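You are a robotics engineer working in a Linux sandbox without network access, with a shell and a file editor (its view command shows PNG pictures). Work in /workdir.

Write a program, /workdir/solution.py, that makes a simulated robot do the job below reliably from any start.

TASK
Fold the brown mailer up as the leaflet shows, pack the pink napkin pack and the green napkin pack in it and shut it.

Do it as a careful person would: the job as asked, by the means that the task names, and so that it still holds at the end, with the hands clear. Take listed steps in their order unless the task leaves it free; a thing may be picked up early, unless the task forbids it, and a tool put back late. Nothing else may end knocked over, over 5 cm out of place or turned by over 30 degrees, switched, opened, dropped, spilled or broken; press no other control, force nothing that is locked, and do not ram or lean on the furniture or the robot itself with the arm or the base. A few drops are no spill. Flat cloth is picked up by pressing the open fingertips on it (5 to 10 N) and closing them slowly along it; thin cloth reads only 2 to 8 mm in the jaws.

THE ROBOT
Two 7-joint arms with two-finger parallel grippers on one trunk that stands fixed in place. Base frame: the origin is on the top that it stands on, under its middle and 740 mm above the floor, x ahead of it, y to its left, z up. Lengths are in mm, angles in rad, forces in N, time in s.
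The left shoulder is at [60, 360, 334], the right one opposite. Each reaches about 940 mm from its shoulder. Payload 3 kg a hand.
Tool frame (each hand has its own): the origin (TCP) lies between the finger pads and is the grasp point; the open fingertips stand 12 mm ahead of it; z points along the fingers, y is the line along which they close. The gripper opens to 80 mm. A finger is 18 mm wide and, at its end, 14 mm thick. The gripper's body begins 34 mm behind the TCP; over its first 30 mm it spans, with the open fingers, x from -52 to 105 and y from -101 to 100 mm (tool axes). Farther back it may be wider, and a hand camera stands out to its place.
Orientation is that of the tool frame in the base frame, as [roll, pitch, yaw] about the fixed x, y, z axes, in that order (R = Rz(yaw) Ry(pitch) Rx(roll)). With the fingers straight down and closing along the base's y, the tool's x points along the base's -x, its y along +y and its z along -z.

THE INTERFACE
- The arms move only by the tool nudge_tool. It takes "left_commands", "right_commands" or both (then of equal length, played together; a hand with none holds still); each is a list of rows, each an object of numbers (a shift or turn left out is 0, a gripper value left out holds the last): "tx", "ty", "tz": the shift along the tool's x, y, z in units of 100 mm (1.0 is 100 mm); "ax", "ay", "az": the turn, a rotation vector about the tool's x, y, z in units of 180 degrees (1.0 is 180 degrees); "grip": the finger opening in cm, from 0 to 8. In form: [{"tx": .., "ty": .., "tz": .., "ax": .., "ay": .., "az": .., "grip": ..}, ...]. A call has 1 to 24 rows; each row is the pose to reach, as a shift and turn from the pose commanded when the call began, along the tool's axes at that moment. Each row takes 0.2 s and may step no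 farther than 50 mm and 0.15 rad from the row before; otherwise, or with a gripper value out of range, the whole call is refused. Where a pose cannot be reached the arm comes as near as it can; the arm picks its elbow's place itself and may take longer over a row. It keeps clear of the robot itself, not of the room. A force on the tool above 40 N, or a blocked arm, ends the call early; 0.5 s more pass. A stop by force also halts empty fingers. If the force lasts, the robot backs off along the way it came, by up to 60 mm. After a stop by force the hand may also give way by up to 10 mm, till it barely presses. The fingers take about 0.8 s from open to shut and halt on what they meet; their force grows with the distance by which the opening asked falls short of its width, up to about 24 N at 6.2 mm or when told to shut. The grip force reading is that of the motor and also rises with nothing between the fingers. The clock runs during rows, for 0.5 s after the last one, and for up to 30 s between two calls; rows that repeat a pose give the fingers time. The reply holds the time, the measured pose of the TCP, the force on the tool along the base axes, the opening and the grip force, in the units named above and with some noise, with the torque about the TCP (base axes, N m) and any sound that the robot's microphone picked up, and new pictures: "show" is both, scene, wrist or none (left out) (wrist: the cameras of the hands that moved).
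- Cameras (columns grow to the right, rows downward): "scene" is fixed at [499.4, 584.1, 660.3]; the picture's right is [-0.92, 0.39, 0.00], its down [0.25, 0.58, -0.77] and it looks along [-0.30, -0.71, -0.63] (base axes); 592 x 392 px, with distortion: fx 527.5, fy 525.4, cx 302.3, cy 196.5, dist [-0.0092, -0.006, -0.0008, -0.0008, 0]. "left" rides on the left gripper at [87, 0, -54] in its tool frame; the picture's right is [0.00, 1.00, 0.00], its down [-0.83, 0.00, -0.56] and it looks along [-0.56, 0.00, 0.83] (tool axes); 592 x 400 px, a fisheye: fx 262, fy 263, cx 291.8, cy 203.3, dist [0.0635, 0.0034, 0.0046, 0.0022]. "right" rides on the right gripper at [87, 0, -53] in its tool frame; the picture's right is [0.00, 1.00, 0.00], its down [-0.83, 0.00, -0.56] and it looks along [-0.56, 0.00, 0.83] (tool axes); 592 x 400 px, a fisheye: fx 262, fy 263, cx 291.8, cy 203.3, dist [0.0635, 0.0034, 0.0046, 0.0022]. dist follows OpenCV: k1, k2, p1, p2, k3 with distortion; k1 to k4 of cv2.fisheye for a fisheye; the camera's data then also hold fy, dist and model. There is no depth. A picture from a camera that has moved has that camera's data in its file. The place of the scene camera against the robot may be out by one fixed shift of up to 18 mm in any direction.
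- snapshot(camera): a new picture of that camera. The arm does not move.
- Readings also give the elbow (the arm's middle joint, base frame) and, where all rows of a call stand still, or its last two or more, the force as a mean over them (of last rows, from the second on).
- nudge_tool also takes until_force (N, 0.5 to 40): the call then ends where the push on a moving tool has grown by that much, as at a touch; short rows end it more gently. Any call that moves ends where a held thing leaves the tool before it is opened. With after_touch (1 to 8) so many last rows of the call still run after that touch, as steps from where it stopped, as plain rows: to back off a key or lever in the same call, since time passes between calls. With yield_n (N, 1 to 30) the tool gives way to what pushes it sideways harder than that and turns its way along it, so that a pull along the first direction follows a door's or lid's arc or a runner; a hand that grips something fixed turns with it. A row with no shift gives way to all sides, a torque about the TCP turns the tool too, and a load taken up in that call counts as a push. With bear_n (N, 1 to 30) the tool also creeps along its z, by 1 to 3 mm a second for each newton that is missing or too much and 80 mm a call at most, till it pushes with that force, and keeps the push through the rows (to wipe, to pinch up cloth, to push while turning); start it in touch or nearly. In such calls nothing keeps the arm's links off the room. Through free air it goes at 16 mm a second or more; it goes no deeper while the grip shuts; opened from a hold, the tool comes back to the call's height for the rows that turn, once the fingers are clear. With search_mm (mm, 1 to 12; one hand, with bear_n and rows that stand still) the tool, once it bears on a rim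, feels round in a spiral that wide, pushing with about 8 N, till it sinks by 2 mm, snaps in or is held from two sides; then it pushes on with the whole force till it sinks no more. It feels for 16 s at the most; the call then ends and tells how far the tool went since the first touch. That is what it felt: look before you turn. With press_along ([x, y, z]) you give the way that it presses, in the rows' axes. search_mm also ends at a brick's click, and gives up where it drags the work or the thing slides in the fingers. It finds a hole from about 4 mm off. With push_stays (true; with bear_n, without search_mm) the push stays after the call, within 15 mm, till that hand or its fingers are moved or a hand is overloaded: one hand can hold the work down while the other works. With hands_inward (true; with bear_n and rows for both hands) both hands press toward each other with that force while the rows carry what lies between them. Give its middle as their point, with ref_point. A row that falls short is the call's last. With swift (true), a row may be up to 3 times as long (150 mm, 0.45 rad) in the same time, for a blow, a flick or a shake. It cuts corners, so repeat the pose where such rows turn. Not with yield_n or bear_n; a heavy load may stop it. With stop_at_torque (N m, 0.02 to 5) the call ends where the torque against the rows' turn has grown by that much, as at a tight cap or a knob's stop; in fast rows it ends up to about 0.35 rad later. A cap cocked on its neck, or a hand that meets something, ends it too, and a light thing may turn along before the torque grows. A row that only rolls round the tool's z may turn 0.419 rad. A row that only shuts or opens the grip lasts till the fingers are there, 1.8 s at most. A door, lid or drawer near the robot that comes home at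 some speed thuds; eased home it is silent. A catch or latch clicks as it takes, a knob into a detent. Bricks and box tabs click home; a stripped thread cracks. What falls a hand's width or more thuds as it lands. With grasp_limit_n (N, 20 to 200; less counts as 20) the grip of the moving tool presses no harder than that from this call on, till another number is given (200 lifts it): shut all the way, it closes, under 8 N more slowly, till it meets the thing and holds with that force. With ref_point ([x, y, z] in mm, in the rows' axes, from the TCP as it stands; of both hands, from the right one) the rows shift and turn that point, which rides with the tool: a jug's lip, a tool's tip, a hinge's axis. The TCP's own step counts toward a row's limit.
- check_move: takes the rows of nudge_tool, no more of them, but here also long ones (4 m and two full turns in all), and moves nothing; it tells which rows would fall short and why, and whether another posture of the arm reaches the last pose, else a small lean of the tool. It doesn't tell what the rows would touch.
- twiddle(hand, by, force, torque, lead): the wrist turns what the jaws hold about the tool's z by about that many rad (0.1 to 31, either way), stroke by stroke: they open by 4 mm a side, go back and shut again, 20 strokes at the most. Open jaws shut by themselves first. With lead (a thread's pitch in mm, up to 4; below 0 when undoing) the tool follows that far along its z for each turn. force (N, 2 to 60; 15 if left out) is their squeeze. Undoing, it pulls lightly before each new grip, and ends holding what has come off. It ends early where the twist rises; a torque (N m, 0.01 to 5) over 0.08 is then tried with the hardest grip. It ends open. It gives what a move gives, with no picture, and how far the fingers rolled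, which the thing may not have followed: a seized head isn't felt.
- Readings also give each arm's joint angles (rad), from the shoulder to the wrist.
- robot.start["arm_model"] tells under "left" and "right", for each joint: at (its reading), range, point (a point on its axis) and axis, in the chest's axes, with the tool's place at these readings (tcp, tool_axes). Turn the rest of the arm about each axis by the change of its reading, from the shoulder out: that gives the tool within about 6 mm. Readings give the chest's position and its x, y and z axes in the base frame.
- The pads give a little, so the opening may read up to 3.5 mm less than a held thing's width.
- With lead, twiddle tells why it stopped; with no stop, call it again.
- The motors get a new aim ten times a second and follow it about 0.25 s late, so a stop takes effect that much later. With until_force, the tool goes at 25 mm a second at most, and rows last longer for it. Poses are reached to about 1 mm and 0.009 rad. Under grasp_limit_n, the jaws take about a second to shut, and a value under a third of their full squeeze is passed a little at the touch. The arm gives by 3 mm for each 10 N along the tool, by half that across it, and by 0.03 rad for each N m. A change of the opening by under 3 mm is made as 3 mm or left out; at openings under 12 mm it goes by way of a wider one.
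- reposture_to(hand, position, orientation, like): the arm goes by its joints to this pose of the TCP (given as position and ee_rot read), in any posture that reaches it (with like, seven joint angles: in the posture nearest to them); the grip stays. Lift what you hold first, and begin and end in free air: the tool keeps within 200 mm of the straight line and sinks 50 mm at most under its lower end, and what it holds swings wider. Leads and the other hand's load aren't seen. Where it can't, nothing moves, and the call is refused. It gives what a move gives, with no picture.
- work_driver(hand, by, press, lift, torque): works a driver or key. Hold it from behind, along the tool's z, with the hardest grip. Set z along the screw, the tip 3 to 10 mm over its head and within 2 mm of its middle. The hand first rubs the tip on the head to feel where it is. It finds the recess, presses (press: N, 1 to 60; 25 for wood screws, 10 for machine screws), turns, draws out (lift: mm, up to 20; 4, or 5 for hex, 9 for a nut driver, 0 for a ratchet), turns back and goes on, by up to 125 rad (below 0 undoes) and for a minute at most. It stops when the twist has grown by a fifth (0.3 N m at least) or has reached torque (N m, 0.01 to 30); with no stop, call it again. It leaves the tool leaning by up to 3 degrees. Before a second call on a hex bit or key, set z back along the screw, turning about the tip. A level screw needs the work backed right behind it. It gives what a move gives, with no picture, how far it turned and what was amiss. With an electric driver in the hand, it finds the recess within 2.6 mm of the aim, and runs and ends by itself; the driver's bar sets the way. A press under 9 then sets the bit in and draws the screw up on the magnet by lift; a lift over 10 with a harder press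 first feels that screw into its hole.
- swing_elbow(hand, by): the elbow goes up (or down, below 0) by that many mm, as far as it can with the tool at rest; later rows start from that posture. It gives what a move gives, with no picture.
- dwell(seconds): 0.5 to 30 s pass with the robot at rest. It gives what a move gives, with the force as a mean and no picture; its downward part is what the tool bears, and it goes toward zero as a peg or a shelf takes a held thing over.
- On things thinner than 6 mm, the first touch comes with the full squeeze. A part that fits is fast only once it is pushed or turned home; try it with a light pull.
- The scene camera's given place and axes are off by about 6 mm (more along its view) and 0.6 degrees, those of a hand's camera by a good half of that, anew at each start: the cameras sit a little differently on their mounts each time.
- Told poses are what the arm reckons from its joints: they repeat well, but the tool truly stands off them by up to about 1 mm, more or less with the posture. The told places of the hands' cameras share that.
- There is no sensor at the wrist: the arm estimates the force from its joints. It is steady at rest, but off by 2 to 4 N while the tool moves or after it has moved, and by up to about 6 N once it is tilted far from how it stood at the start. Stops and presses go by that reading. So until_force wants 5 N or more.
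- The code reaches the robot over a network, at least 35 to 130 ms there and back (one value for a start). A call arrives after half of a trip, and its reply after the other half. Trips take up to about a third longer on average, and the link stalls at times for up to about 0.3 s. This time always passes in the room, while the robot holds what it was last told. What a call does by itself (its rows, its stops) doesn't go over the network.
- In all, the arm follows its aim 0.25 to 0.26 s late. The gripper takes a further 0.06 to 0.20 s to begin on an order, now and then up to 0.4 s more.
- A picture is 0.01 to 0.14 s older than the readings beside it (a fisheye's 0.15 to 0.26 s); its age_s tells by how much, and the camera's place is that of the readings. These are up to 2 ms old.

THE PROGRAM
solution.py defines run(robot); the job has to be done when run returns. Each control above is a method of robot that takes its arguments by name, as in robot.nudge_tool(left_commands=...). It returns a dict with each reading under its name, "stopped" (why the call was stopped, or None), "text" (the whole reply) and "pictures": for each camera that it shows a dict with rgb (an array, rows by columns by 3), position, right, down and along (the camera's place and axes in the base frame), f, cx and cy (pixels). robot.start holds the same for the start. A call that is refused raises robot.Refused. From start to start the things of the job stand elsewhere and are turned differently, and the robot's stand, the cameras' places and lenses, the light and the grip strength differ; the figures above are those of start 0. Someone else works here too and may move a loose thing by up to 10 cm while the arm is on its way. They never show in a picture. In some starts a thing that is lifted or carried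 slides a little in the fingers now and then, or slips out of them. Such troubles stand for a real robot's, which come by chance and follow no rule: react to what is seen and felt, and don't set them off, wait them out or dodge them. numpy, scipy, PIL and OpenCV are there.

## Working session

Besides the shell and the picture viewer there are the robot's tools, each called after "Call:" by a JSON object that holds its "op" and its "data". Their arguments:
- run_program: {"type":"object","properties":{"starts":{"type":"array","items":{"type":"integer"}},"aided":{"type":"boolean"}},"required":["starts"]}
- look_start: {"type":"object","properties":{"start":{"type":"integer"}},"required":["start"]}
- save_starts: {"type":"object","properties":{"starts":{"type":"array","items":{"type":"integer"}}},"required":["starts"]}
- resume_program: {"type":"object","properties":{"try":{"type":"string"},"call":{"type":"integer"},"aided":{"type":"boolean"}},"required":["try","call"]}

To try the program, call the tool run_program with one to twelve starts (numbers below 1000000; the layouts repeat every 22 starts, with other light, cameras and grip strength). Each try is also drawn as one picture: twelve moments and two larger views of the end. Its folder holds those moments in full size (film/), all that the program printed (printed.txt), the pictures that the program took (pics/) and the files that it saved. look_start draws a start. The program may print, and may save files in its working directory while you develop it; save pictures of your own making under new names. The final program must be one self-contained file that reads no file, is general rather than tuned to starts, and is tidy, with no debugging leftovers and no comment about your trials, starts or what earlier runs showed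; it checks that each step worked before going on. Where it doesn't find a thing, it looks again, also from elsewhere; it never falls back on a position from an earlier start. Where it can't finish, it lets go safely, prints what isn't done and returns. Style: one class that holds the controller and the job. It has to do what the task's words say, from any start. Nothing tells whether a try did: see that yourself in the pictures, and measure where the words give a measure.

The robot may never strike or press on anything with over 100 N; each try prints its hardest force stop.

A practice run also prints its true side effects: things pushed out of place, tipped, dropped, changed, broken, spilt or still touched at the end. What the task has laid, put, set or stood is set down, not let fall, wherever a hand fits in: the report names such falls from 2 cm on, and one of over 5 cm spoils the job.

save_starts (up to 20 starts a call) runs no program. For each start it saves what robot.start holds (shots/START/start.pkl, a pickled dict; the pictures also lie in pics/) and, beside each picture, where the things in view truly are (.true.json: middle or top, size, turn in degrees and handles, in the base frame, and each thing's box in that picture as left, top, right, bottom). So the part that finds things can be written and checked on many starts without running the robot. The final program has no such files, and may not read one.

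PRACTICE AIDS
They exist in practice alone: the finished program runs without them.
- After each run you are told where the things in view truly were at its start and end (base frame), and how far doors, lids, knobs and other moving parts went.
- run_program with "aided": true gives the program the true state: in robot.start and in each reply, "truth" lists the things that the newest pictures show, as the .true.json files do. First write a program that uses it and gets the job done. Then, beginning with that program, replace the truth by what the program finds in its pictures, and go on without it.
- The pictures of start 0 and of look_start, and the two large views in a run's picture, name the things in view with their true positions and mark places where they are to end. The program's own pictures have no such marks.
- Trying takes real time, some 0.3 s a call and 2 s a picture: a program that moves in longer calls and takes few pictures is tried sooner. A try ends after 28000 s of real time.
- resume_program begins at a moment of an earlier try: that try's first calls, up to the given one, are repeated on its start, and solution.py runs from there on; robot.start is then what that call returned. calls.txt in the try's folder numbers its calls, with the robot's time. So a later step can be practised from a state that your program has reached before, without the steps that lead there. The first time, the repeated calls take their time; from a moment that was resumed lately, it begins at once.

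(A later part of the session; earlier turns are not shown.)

Call:
{"op": "run_program", "data": {"starts": [85,107,86,47,52,56,60,88,90,94,81,99], "aided": true}}

```text
start 85: the program ran to its end; ended at 465 s after 238 calls; force stops 0; side effects: none; picture: runs/067_start85/film.png
truly, at the start (base frame, mm): brown mailer middle [14.0, 196.0, 2.0], turned -96.0 degrees; pink napkin pack middle [77.0, 591.0, 8.0], turned 104.0 degrees; brown mailer inside top [18.0, 196.0, 3.0], turned -96.0 degrees; green napkin pack middle [101.0, -89.0, 8.0], turned 155.0 degrees; mailer leaflet middle [460.0, 88.0, 133.0], turned -92.0 degrees; brown mailer tuck flap middle [271.0, 168.0, 2.0], turned to -0.0 degrees (shut 90.0, open 0.0)
truly, at the end (base frame, mm): brown mailer middle [14.0, 196.0, 2.0], turned -96.0 degrees; pink napkin pack middle [77.0, 591.0, 8.0], turned 104.0 degrees; brown mailer inside top [18.0, 196.0, 3.0], turned -96.0 degrees; wooden rail middle [100.0, -825.0, 8.0], turned 0.0 degrees; wooden rail middle [100.0, -880.0, 8.0], turned 0.0 degrees; wooden rail middle [100.0, -935.0, 8.0], turned 0.0 degrees
truly, parts that move: brown mailer tuck flap turns from 90 (shut) to 0 (open) degrees: -0 at the start, -0 to -0 on the way, -0 at the end; brown mailer left lid wing turns from 90 (shut) to 0 (open) degrees: 0 at the start, 0 to 0 on the way, 0 at the end; brown mailer left back ear turns from 90 (shut) to 0 (open) degrees: 0 at the start, 0 to 0 on the way, 0 at the end; brown mailer lid turns from 90 (shut) to 0 (open) degrees: -0 at the start, -0 to -0 on the way, -0 at the end; brown mailer right lid wing turns from 90 (shut) to 0 (open) degrees: 0 at the start, 0 to 0 on the way, 0 at the end; brown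 mailer back wall turns from 90 (shut) to 0 (open) degrees: -0 at the start, -0 to -0 on the way, -0 at the end; brown mailer right back ear turns from 90 (shut) to 0 (open) degrees: 0 at the start, 0 to 0 on the way, 0 at the end; brown mailer right inner wall turns from 90 (shut) to 0 (open) degrees: 0 at the start, 0 to 0 on the way, 0 at the end
Setback (raising the front wall): nudge_tool was refused: 8.133333333333333 is not a number from 0 to 8.
Setback (raising the front wall): nudge_tool was refused: 8.133333333333333 is not a number from 0 to 8.
Setback (raising the front wall): nudge_tool was refused: 8.133333333333333 is not a number from 0 to 8.
Setback (raising the front wall): nudge_tool was refused: 8.133333333333333 is not a number from 0 to 8.
Setback (raising the front wall): nudge_tool was refused: 8.133333333333333 is not a number from 0 to 8.
Setback (raising the front wall): nudge_tool was refused: 8.133333333333333 is not a number from 0 to 8.
Giving up: raising the front wall did not work. Not done: raising the front wall, raising the back wall, folding the ears, rolling
== end: call 232 t465 cpu73

start 107: the program ran to its end; ended at 474 s after 239 calls; force stops 0; side effects: none; picture: runs/067_start107/film.png
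truly, at the start (base frame, mm): brown mailer middle [14.0, 196.0, 2.0], turned -96.0 degrees; pink napkin pack middle [76.0, 591.0, 8.0], turned 104.0 degrees; brown mailer inside top [18.0, 196.0, 3.0], turned -96.0 degrees; green napkin pack middle [101.0, -89.0, 8.0], turned 155.0 degrees; mailer leaflet middle [460.0, 88.0, 133.0], turned -92.0 degrees; brown mailer tuck flap middle [271.0, 169.0, 2.0], turned to -0.0 degrees (shut 90.0, open 0.0); brown mailer right lid wing middle [178.0, 69.0, 2.0], turned to 0.0 degrees (shut 90.0, open 0.0)
truly, at the end (base frame, mm): brown mailer middle [14.0, 196.0, 2.0], turned -96.0 degrees; pink napkin pack middle [76.0, 591.0, 8.0], turned 104.0 degrees; brown mailer inside top [18.0, 196.0, 3.0], turned -96.0 degrees; green napkin pack middle [419.0, 421.0, 8.0], turned -31.0 degrees; wooden rail middle [100.0, -825.0, 8.0], turned 0.0 degrees; wooden rail middle [100.0, -880.0, 8.0], turned 0.0 degrees; wooden rail middle [100.0, -935.0, 8.0], turned 0.0 degrees
truly, parts that move: brown mailer tuck flap turns from 90 (shut) to 0 (open) degrees: -0 at the start, -0 to -0 on the way, -0 at the end; brown mailer right lid wing turns from 90 (shut) to 0 (open) degrees: 0 at the start, 0 to 0 on the way, 0 at the end; brown mailer left lid wing turns from 90 (shut) to 0 (open) degrees: 0 at the start, 0 to 0 on the way, 0 at the end; brown mailer left back ear turns from 90 (shut) to 0 (open) degrees: 0 at the start, 0 to 0 on the way, 0 at the end; brown mailer lid turns from 90 (shut) to 0 (open) degrees: -0 at the start, -0 to -0 on the way, -0 at the end; brown mailer back wall turns from 90 (shut) to 0 (open) degrees: -0 at the start, -0 to -0 on the way, -0 at the end; brown mailer right back ear turns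 from 90 (shut) to 0 (open) degrees: 0 at the start, 0 to 0 on the way, 0 at the end; brown mailer right inner wall turns from 90 (shut) to 0 (open) degrees: 0 at the start, 0 to 0 on the way, 0 at the end
Setback (raising the front wall): nudge_tool was refused: 8.133333333333333 is not a number from 0 to 8.
Setback (raising the front wall): nudge_tool was refused: 8.133333333333333 is not a number from 0 to 8.
Setback (raising the front wall): nudge_tool was refused: 8.133333333333333 is not a number from 0 to 8.
Setback (raising the front wall): nudge_tool was refused: 8.133333333333333 is not a number from 0 to 8.
Setback (raising the front wall): nudge_tool was refused: 8.133333333333333 is not a number from 0 to 8.
Setback (raising the front wall): nudge_tool was refused: 8.133333333333333 is not a number from 0 to 8.
Giving up: raising the front wall did not work. Not done: raising the front wall, raising the back wall, folding the ears, rolling
== end: call 233 t474 cpu100

start 86: the program ran to its end; ended at 409 s after 223 calls; force stops 0; side effects: none; picture: runs/067_start86/film.png
truly, at the start (base frame, mm): brown mailer middle [57.0, -189.0, 2.0], turned -93.0 degrees; pink napkin pack middle [8.0, 134.0, 8.0], turned -28.0 degrees; brown mailer inside top [61.0, -189.0, 3.0], turned -93.0 degrees; green napkin pack middle [181.0, -534.0, 8.0], turned 34.0 degrees; mailer leaflet middle [475.0, -311.0, 133.0], turned -100.0 degrees; brown mailer tuck flap middle [315.0, -204.0, 2.0], turned to -0.0 degrees (shut 90.0, open 0.0); brown mailer left lid wing middle [240.0, -91.0, 2.0], turned to 0.0 degrees (shut 90.0, open 0.0); brown mailer lid middle [232.0, -199.0, 2.0], turned to -0.0 degrees (shut 90.0, open 0.0); brown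 mailer left back ear middle [151.0, -73.0, 2.0], turned to 0.0 degrees (shut 90.0, open 0.0); brown mailer right lid wing middle [227.0, -308.0, 2.0], turned to 0.0 degrees (shut 90.0, open 0.0); brown mailer back wall middle [145.0, -194.0, 2.0], turned to -0.0 degrees (shut 90.0, open 0.0)
truly, at the end (base frame, mm): brown mailer middle [57.0, -189.0, 2.0], turned -93.0 degrees; pink napkin pack middle [594.0, -29.0, 8.0], turned -70.0 degrees; brown mailer inside top [61.0, -189.0, 3.0], turned -93.0 degrees; green napkin pack middle [181.0, -534.0, 8.0], turned 34.0 degrees
truly, parts that move: brown mailer tuck flap turns from 90 (shut) to 0 (open) degrees: -0 at the start, -0 to -0 on the way, -0 at the end; brown mailer left lid wing turns from 90 (shut) to 0 (open) degrees: 0 at the start, 0 to 0 on the way, 0 at the end; brown mailer lid turns from 90 (shut) to 0 (open) degrees: -0 at the start, -0 to -0 on the way, -0 at the end; brown mailer left back ear turns from 90 (shut) to 0 (open) degrees: 0 at the start, 0 to 0 on the way, 0 at the end; brown mailer right lid wing turns from 90 (shut) to 0 (open) degrees: 0 at the start, 0 to 0 on the way, 0 at the end; brown mailer back wall turns from 90 (shut) to 0 (open) degrees: -0 at the start, -0 to -0 on the way, -0 at the end; brown mailer right back ear turns from 90 (shut) to 0 (open) degrees: 0 at the start, 0 to 0 on the way, 0 at the end; brown mailer left inner wall turns from 90 (shut) to 0 (open) degrees: 0 at the start, 0 to 0 on the way, 0 at the end
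Setback (raising the front wall): nudge_tool was refused: 8.133333333333333 is not a number from 0 to 8.
Setback (raising the front wall): nudge_tool was refused: 8.133333333333333 is not a number from 0 to 8.
Setback (raising the front wall): nudge_tool was refused: 8.133333333333333 is not a number from 0 to 8.
Setback (raising the front wall): nudge_tool was refused: 8.133333333333333 is not a number from 0 to 8.
Setback (raising the front wall): nudge_tool was refused: 8.133333333333333 is not a number from 0 to 8.
Setback (raising the front wall): nudge_tool was refused: 8.133333333333333 is not a number from 0 to 8.
Giving up: raising the front wall did not work. Not done: raising the front wall, raising the back wall, folding the ears, rolling
== end: call 217 t409 cpu120

start 47: the program ran to its end; ended at 2153 s after 999 calls; force stops 4, the hardest at 41 N; side effects: none; picture: runs/067_start47/film.png
truly, at the start (base frame, mm): brown mailer middle [165.0, 172.0, 2.0], turned 96.0 degrees; pink napkin pack middle [28.0, -138.0, 8.0], turned -63.0 degrees; brown mailer inside top [161.0, 172.0, 3.0], turned 96.0 degrees; green napkin pack middle [198.0, 529.0, 8.0], turned 50.0 degrees; brown mailer left front ear middle [263.0, 61.0, 2.0], turned to -0.0 degrees (shut 90.0, open 0.0); brown mailer front wall middle [252.0, 181.0, 2.0], turned to 0.0 degrees (shut 90.0, open 0.0)
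truly, at the end (base frame, mm): brown mailer middle [198.0, 11.0, 2.0], turned 108.0 degrees
truly, parts that move: brown mailer left front ear turns from 90 (shut) to 0 (open) degrees: -0 at the start, -4 to 147.5 on the way, 89.5 at the end; brown mailer front wall turns from 90 (shut) to 0 (open) degrees: 0 at the start, 0 to 136.6 on the way, 89.1 at the end; brown mailer right inner wall turns from 90 (shut) to 0 (open) degrees: 0 at the start, 0 to 105.7 on the way, 89.8 at the end; brown mailer right wall top turns from 90 (shut) to 0 (open) degrees: 0 at the start, -0.6 to 98.1 on the way, 89.5 at the end; brown mailer right front ear turns from 90 (shut) to 0 (open) degrees: -0 at the start, -4 to 150 on the way, 89.5 at the end; brown mailer right outer wall turns from 90 (shut) to 0 (open) degrees: -0 at the start, -2.5 to 90.5 on the way, 89.5 at the end; brown mailer left outer wall turns from 90 (shut) to 0 (open) degrees: -0 at the start, -0.1 to 90.4 on the way, 89.5 at the end; brown mailer left wall top turns from 90 (shut) to 0 (open) degrees: 0 at the start, 0 to 88.4 on the way, 86.1 at the end
Setback (folding the ears): the left hand was stopped in row 7 (left hand): the force on the tool passed its limit at 40 N (the re
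Setback (shutting the lid): the left hand was stopped in row 5 (left hand): the force on the tool passed its limit at 41 N (the re
Done: the mailer is folded, packed and shut.
== end: call 999 t2153 cpu418

start 52: the program ran to its end; ended at 2070 s after 936 calls; force stops 0; side effects: none; picture: runs/067_start52/film.png
truly, at the start (base frame, mm): brown mailer middle [116.0, 182.0, 2.0], turned 69.0 degrees; pink napkin pack middle [199.0, -88.0, 8.0], turned 57.0 degrees; brown mailer inside top [112.0, 183.0, 3.0], turned 69.0 degrees; green napkin pack middle [59.0, 566.0, 8.0], turned -71.0 degrees
truly, at the end (base frame, mm): brown mailer middle [197.0, -37.0, 2.0], turned 31.0 degrees; pink napkin pack middle [223.0, -22.0, 11.0], turned -58.0 degrees; brown mailer inside top [195.0, -33.0, 3.0], turned 31.0 degrees; green napkin pack middle [174.0, -47.0, 11.0], turned -55.0 degrees
truly, parts that move: brown mailer right inner wall turns from 90 (shut) to 0 (open) degrees: 0 at the start, 0 to 110.6 on the way, 92.5 at the end; brown mailer right wall top turns from 90 (shut) to 0 (open) degrees: 0 at the start, 0 to 88.6 on the way, 86.8 at the end; brown mailer right front ear turns from 90 (shut) to 0 (open) degrees: -0 at the start, -5.5 to 150.9 on the way, 89.5 at the end; brown mailer right outer wall turns from 90 (shut) to 0 (open) degrees: -0 at the start, -0 to 90.5 on the way, 89.5 at the end; brown mailer front wall turns from 90 (shut) to 0 (open) degrees: 0 at the start, 0 to 137.4 on the way, 89.9 at the end; brown mailer left front ear turns from 90 (shut) to 0 (open) degrees: -0 at the start, -5.5 to 151 on the way, 89.5 at the end; brown mailer left outer wall turns from 90 (shut) to 0 (open) degrees: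 -0 at the start, -2.1 to 90.4 on the way, 89.5 at the end; brown mailer left wall top turns from 90 (shut) to 0 (open) degrees: 0 at the start, -0.6 to 98.3 on the way, 89.6 at the end
Setback (packing the pink pack): the pink pack is not in the hand.
Setback (packing the green pack): the mailer is not where it was.
Setback (folding the lid's wings): there is no place where the arms can do the next step.
Setback (folding the lid's wings): there is no place where the arms can do the next step.
Setback (folding the lid's wings): there is no place where the arms can do the next step.
Setback (folding the lid's wings): there is no place where the arms can do the next step.
Giving up: folding the lid's wings did not work. Not done: folding the lid's wings, creasing the tuck, folding the tuck, shutting 
== end: call 936 t2070 cpu1280

start 56: the program ran to its end; ended at 1914 s after 903 calls; force stops 0; side effects: none; picture: runs/067_start56/film.png
truly, at the start (base frame, mm): brown mailer middle [151.0, 169.0, 2.0], turned 92.0 degrees; pink napkin pack middle [118.0, -133.0, 8.0], turned 108.0 degrees; brown mailer inside top [147.0, 168.0, 3.0], turned 92.0 degrees; green napkin pack middle [-2.0, 585.0, 8.0], turned 142.0 degrees; brown mailer left front ear middle [242.0, 51.0, 2.0], turned to -0.0 degrees (shut 90.0, open 0.0); brown mailer front wall middle [239.0, 172.0, 2.0], turned to 0.0 degrees (shut 90.0, open 0.0)
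truly, at the end (base frame, mm): 
truly, parts that move: brown mailer left front ear turns from 90 (shut) to 0 (open) degrees: -0 at the start, -8.3 to 147.9 on the way, 89.5 at the end; brown mailer front wall turns from 90 (shut) to 0 (open) degrees: 0 at the start, 0 to 138.8 on the way, 89.2 at the end; brown mailer right inner wall turns from 90 (shut) to 0 (open) degrees: 0 at the start, 0 to 112.4 on the way, 85.5 at the end; brown mailer right wall top turns from 90 (shut) to 0 (open) degrees: 0 at the start, 0 to 95 on the way, 93.8 at the end; brown mailer right front ear turns from 90 (shut) to 0 (open) degrees: -0 at the start, -8.3 to 150.2 on the way, 89.5 at the end; brown mailer right outer wall turns from 90 (shut) to 0 (open) degrees: -0 at the start, -0 to 90.4 on the way, 89.6 at the end; brown mailer left outer wall turns from 90 (shut) to 0 (open) degrees: -0 at the start, -2.4 to 90.4 on the way, 89.5 at the end; brown mailer left wall top turns from 90 (shut) to 0 (open) degrees: 0 at the start, -0.6 to 98.3 on the way, 89.6 at the end
Done: the mailer is folded, packed and shut.
== end: call 903 t1914 cpu236

start 60: the program ran to its end; ended at 2405 s after 1105 calls; force stops 1, the hardest at 40 N; side effects: none; picture: runs/067_start60/film.png
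truly, at the start (base frame, mm): brown mailer middle [119.0, 187.0, 2.0], turned 67.0 degrees; pink napkin pack middle [136.0, -99.0, 8.0], turned 26.0 degrees; brown mailer inside top [115.0, 188.0, 3.0], turned 67.0 degrees; green napkin pack middle [164.0, 530.0, 8.0], turned 17.0 degrees; brown mailer front wall middle [200.0, 153.0, 2.0], turned to 0.0 degrees (shut 90.0, open 0.0); brown mailer right front ear middle [246.0, 265.0, 2.0], turned to -0.0 degrees (shut 90.0, open 0.0); brown mailer left front ear middle [153.0, 42.0, 2.0], turned to -0.0 degrees (shut 90.0, open 0.0)
truly, at the end (base frame, mm): brown mailer middle [248.0, 31.0, 2.0], turned 115.0 degrees; pink napkin pack middle [234.0, 64.0, 11.0], turned -154.0 degrees; brown mailer inside top [244.0, 30.0, 3.0], turned 115.0 degrees; green napkin pack middle [267.0, -2.0, 11.0], turned -157.0 degrees
truly, parts that move: brown mailer front wall turns from 90 (shut) to 0 (open) degrees: 0 at the start, 0 to 137.3 on the way, 90.9 at the end; brown mailer right front ear turns from 90 (shut) to 0 (open) degrees: -0 at the start, -5.3 to 147.9 on the way, 89.5 at the end; brown mailer left front ear turns from 90 (shut) to 0 (open) degrees: -0 at the start, -5.3 to 146.4 on the way, 89.5 at the end; brown mailer right inner wall turns from 90 (shut) to 0 (open) degrees: 0 at the start, 0 to 108.5 on the way, 89.4 at the end; brown mailer right wall top turns from 90 (shut) to 0 (open) degrees: 0 at the start, -0.5 to 98.2 on the way, 89.9 at the end; brown mailer right outer wall turns from 90 (shut) to 0 (open) degrees: -0 at the start, -2.3 to 90.4 on the way, 89.5 at the end; brown mailer left outer wall turns from 90 (shut) to 0 (open) degrees: -0 at the start, -0 to 90.4 on the way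, 89.5 at the end; brown mailer left wall top turns from 90 (shut) to 0 (open) degrees: 0 at the start, 0 to 88.8 on the way, 86.5 at the end
Setback (raising the back wall): the left hand was stopped in row 7 (right hand): the force on the tool passed its limit at 40 N (
Setback (packing the green pack): the right hand fell short of its aim.
Setback (shutting the lid): the mailer is not where it was.
Giving up: shutting the lid did not work. Not done: shutting the lid.
== end: call 1102 t2405 cpu400

start 88: the program ran to its end; ended at 1467 s after 721 calls; force stops 0; side effects: none; picture: runs/067_start88/film.png
truly, at the start (base frame, mm): brown mailer middle [261.0, -123.0, 2.0], turned 129.0 degrees; pink napkin pack middle [261.0, -488.0, 8.0], turned -128.0 degrees; brown mailer inside top [258.0, -126.0, 3.0], turned 129.0 degrees; green napkin pack middle [152.0, 217.0, 8.0], turned -92.0 degrees; brown mailer left front ear middle [405.0, -163.0, 2.0], turned to -0.0 degrees (shut 90.0, open 0.0); brown mailer front wall middle [330.0, -68.0, 2.0], turned to 0.0 degrees (shut 90.0, open 0.0)
truly, at the end (base frame, mm): wooden rail middle [200.0, 925.0, 8.0], turned -180.0 degrees; wooden rail middle [200.0, 980.0, 8.0], turned -180.0 degrees; wooden rail middle [200.0, 1035.0, 8.0], turned -180.0 degrees
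truly, parts that move: brown mailer left front ear turns from 90 (shut) to 0 (open) degrees: -0 at the start, -5.3 to 151.5 on the way, 89.5 at the end; brown mailer front wall turns from 90 (shut) to 0 (open) degrees: 0 at the start, 0 to 137.3 on the way, 89.2 at the end; brown mailer right front ear turns from 90 (shut) to 0 (open) degrees: -0 at the start, -5.3 to 149.2 on the way, 89.5 at the end; brown mailer right inner wall turns from 90 (shut) to 0 (open) degrees: 0 at the start, 0 to 105.3 on the way, 91.6 at the end; brown mailer right wall top turns from 90 (shut) to 0 (open) degrees: 0 at the start, -0.7 to 97.5 on the way, 87.7 at the end; brown mailer right outer wall turns from 90 (shut) to 0 (open) degrees: -0 at the start, -1.9 to 90.5 on the way, 89.5 at the end; brown mailer left outer wall turns from 90 (shut) to 0 (open) degrees: -0 at the start, -0 to 90.5 on the way, 89.5 at the end; brown mailer back wall turns from 90 (shut) to 0 (open) degrees: -0 at the start, -2.7 to 150.3 on the way, 91.2 at the end
Done: the mailer is folded, packed and shut.
== end: call 721 t1467 cpu93

start 90: the program ran to its end; ended at 1662 s after 801 calls; force stops 0; side effects: none; picture: runs/067_start90/film.png
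truly, at the start (base frame, mm): brown mailer middle [218.0, 119.0, 2.0], turned 102.0 degrees; pink napkin pack middle [235.0, -192.0, 8.0], turned -1.0 degrees; brown mailer inside top [214.0, 118.0, 3.0], turned 102.0 degrees; green napkin pack middle [258.0, 416.0, 8.0], turned -114.0 degrees; brown mailer left front ear middle [328.0, 18.0, 2.0], turned to -0.0 degrees (shut 90.0, open 0.0); brown mailer front wall middle [304.0, 137.0, 2.0], turned to 0.0 degrees (shut 90.0, open 0.0); brown mailer left wall top middle [251.0, -39.0, 2.0], turned to 0.0 degrees (shut 90.0, open 0.0); brown mailer left inner wall middle [258.0, -70.0, 2.0], turned to 0.0 degrees (shut 90.0, open 0.0); brown mailer left outer wall middle [244.0, -7.0, 2.0], turned to -0.0 degrees (shut 90.0, open 0.0)
truly, at the end (base frame, mm): 
truly, parts that move: brown mailer left front ear turns from 90 (shut) to 0 (open) degrees: -0 at the start, -4.5 to 149.4 on the way, 89.5 at the end; brown mailer front wall turns from 90 (shut) to 0 (open) degrees: 0 at the start, 0 to 136.9 on the way, 89.1 at the end; brown mailer left wall top turns from 90 (shut) to 0 (open) degrees: 0 at the start, 0 to 88.3 on the way, 86.4 at the end; brown mailer left inner wall turns from 90 (shut) to 0 (open) degrees: 0 at the start, 0 to 108.8 on the way, 92.9 at the end; brown mailer left outer wall turns from 90 (shut) to 0 (open) degrees: -0 at the start, -0 to 90.4 on the way, 89.5 at the end; brown mailer right front ear turns from 90 (shut) to 0 (open) degrees: -0 at the start, -4.5 to 145.1 on the way, 89.5 at the end; brown mailer right inner wall turns from 90 (shut) to 0 (open) degrees: 0 at the start, 0 to 110 on the way, 92 at the end; brown mailer right wall top turns from 90 (shut)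 to 0 (open) degrees: 0 at the start, -0.5 to 89.1 on the way, 87.3 at the end
Done: the mailer is folded, packed and shut.
== end: call 801 t1662 cpu91

start 94: the program ran to its end; ended at 1538 s after 736 calls; force stops 0; side effects: none; picture: runs/067_start94/film.png
truly, at the start (base frame, mm): brown mailer middle [270.0, -132.0, 2.0], turned 72.0 degrees; pink napkin pack middle [210.0, -502.0, 8.0], turned -161.0 degrees; brown mailer inside top [266.0, -131.0, 3.0], turned 72.0 degrees; green napkin pack middle [319.0, 191.0, 8.0], turned 71.0 degrees; brown mailer right front ear middle [391.0, -45.0, 2.0], turned to -0.0 degrees (shut 90.0, open 0.0); brown mailer front wall middle [354.0, -160.0, 2.0], turned to 0.0 degrees (shut 90.0, open 0.0); brown mailer right wall top middle [321.0, 20.0, 2.0], turned to 0.0 degrees (shut 90.0, open 0.0); brown mailer right inner wall middle [331.0, 51.0, 2.0], turned to 0.0 degrees (shut 90.0, open 0.0); brown mailer right outer wall middle [310.0, -11.0, 2.0], turned to -0.0 degrees (shut 90.0, open 0.0)
truly, at the end (base frame, mm): brown mailer middle [319.0, 7.0, 2.0], turned -126.0 degrees; pink napkin pack middle [302.0, -17.0, 11.0], turned -37.0 degrees; brown mailer inside top [322.0, 5.0, 3.0], turned -126.0 degrees; green napkin pack middle [341.0, 34.0, 11.0], turned -35.0 degrees
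truly, parts that move: brown mailer right front ear turns from 90 (shut) to 0 (open) degrees: -0 at the start, -6.6 to 148.7 on the way, 89.5 at the end; brown mailer front wall turns from 90 (shut) to 0 (open) degrees: 0 at the start, 0 to 137.9 on the way, 89.2 at the end; brown mailer right wall top turns from 90 (shut) to 0 (open) degrees: 0 at the start, 0 to 98.2 on the way, 89.8 at the end; brown mailer right inner wall turns from 90 (shut) to 0 (open) degrees: 0 at the start, 0 to 100.4 on the way, 89.5 at the end; brown mailer right outer wall turns from 90 (shut) to 0 (open) degrees: -0 at the start, -0 to 90.4 on the way, 89.5 at the end; brown mailer right back ear turns from 90 (shut) to 0 (open) degrees: 0 at the start, -29.5 to 145.6 on the way, 89.5 at the end; brown mailer right lid wing turns from 90 (shut) to 0 (open) degrees: 0 at the start, -1.4 to 160.8 on the way, 92.5 at the end; brown mailer back wall turns from 90 (shut) to 0 (open) degrees: -0 at the start, -3.1 to 148.8 on the way, 91.1 at the end
Done: the mailer is folded, packed and shut.
== end: call 736 t1538 cpu93

start 81: the program ran to its end; ended at 1518 s after 709 calls; force stops 1, the hardest at 40 N; side effects: none; picture: runs/067_start81/film.png
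truly, at the start (base frame, mm): brown mailer middle [204.0, -94.0, 2.0], turned 91.0 degrees; pink napkin pack middle [328.0, -456.0, 8.0], turned 131.0 degrees; brown mailer inside top [200.0, -94.0, 3.0], turned 91.0 degrees; green napkin pack middle [139.0, 217.0, 8.0], turned 58.0 degrees; brown mailer front wall middle [292.0, -93.0, 2.0], turned to 0.0 degrees (shut 90.0, open 0.0); brown mailer right front ear middle [289.0, 28.0, 2.0], turned to -0.0 degrees (shut 90.0, open 0.0); brown mailer left front ear middle [293.0, -214.0, 2.0], turned to -0.0 degrees (shut 90.0, open 0.0); brown mailer left inner wall middle [207.0, -287.0, 2.0], turned to 0.0 degrees (shut 90.0, open 0.0)
truly, at the end (base frame, mm): 
truly, parts that move: brown mailer front wall turns from 90 (shut) to 0 (open) degrees: 0 at the start, 0 to 136.1 on the way, 89.3 at the end; brown mailer right front ear turns from 90 (shut) to 0 (open) degrees: -0 at the start, -3.2 to 150.6 on the way, 89.5 at the end; brown mailer left front ear turns from 90 (shut) to 0 (open) degrees: -0 at the start, -3.2 to 150.9 on the way, 89.5 at the end; brown mailer left inner wall turns from 90 (shut) to 0 (open) degrees: 0 at the start, -0.1 to 111.1 on the way, 92.9 at the end; brown mailer right inner wall turns from 90 (shut) to 0 (open) degrees: 0 at the start, 0 to 107 on the way, 91.7 at the end; brown mailer right wall top turns from 90 (shut) to 0 (open) degrees: 0 at the start, -0.7 to 89 on the way, 87.6 at the end; brown mailer right outer wall turns from 90 (shut) to 0 (open) degrees: -0 at the start, -1.3 to 90.4 on the way, 89.5 at the end; brown mailer right back ear turns from 90 (shut) to 0 (open) degrees: 0 at the start, -28.8 to 142.3 on the way, 89.5 at the end
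Setback (raising the back wall): the left hand was stopped in row 7 (right hand): the force on the tool passed its limit at 40 N (
Done: the mailer is folded, packed and shut.
== end: call 709 t1518 cpu72

start 99: the program ran to its end; ended at 1563 s after 734 calls; force stops 0; side effects: none; picture: runs/067_start99/film.png
truly, at the start (base frame, mm): brown mailer middle [277.0, -81.0, 2.0], turned 114.0 degrees; pink napkin pack middle [235.0, -394.0, 8.0], turned -150.0 degrees; brown mailer inside top [273.0, -82.0, 3.0], turned 114.0 degrees; green napkin pack middle [172.0, 212.0, 8.0], turned -45.0 degrees; brown mailer left front ear middle [405.0, -157.0, 2.0], turned to -0.0 degrees (shut 90.0, open 0.0); brown mailer front wall middle [358.0, -45.0, 2.0], turned to 0.0 degrees (shut 90.0, open 0.0); brown mailer right front ear middle [308.0, 65.0, 2.0], turned to -0.0 degrees (shut 90.0, open 0.0); brown mailer left outer wall middle [328.0, -198.0, 2.0], turned to -0.0 degrees (shut 90.0, open 0.0)
truly, at the end (base frame, mm): brown mailer middle [319.0, 3.0, 2.0], turned -127.0 degrees; pink napkin pack middle [301.0, -24.0, 11.0], turned -38.0 degrees; brown mailer inside top [322.0, 1.0, 3.0], turned -127.0 degrees; green napkin pack middle [338.0, 25.0, 11.0], turned 145.0 degrees; wooden rail middle [200.0, 925.0, 8.0], turned -180.0 degrees; wooden rail middle [200.0, 980.0, 8.0], turned -180.0 degrees; wooden rail middle [200.0, 1035.0, 8.0], turned -180.0 degrees
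truly, parts that move: brown mailer left front ear turns from 90 (shut) to 0 (open) degrees: -0 at the start, -6.2 to 150.7 on the way, 89.5 at the end; brown mailer front wall turns from 90 (shut) to 0 (open) degrees: 0 at the start, 0 to 137.7 on the way, 89.2 at the end; brown mailer right front ear turns from 90 (shut) to 0 (open) degrees: -0 at the start, -6.2 to 149.9 on the way, 89.5 at the end; brown mailer left outer wall turns from 90 (shut) to 0 (open) degrees: -0 at the start, -0 to 90.4 on the way, 89.5 at the end; brown mailer right inner wall turns from 90 (shut) to 0 (open) degrees: 0 at the start, 0 to 101.3 on the way, 90.8 at the end; brown mailer right wall top turns from 90 (shut) to 0 (open) degrees: 0 at the start, -0.5 to 90.2 on the way, 88.5 at the end; brown mailer right outer wall turns from 90 (shut) to 0 (open) degrees: -0 at the start, -1 to 90.5 on the way, 89.5 at the end; brown mailer right back ear turns from 90 (shut) to 0 (open) degrees: 0 at the start, -29.4 to 149.6 on the way, 89.5 at the end
Done: the mailer is folded, packed and shut.
== end: call 734 t1563 cpu92
```

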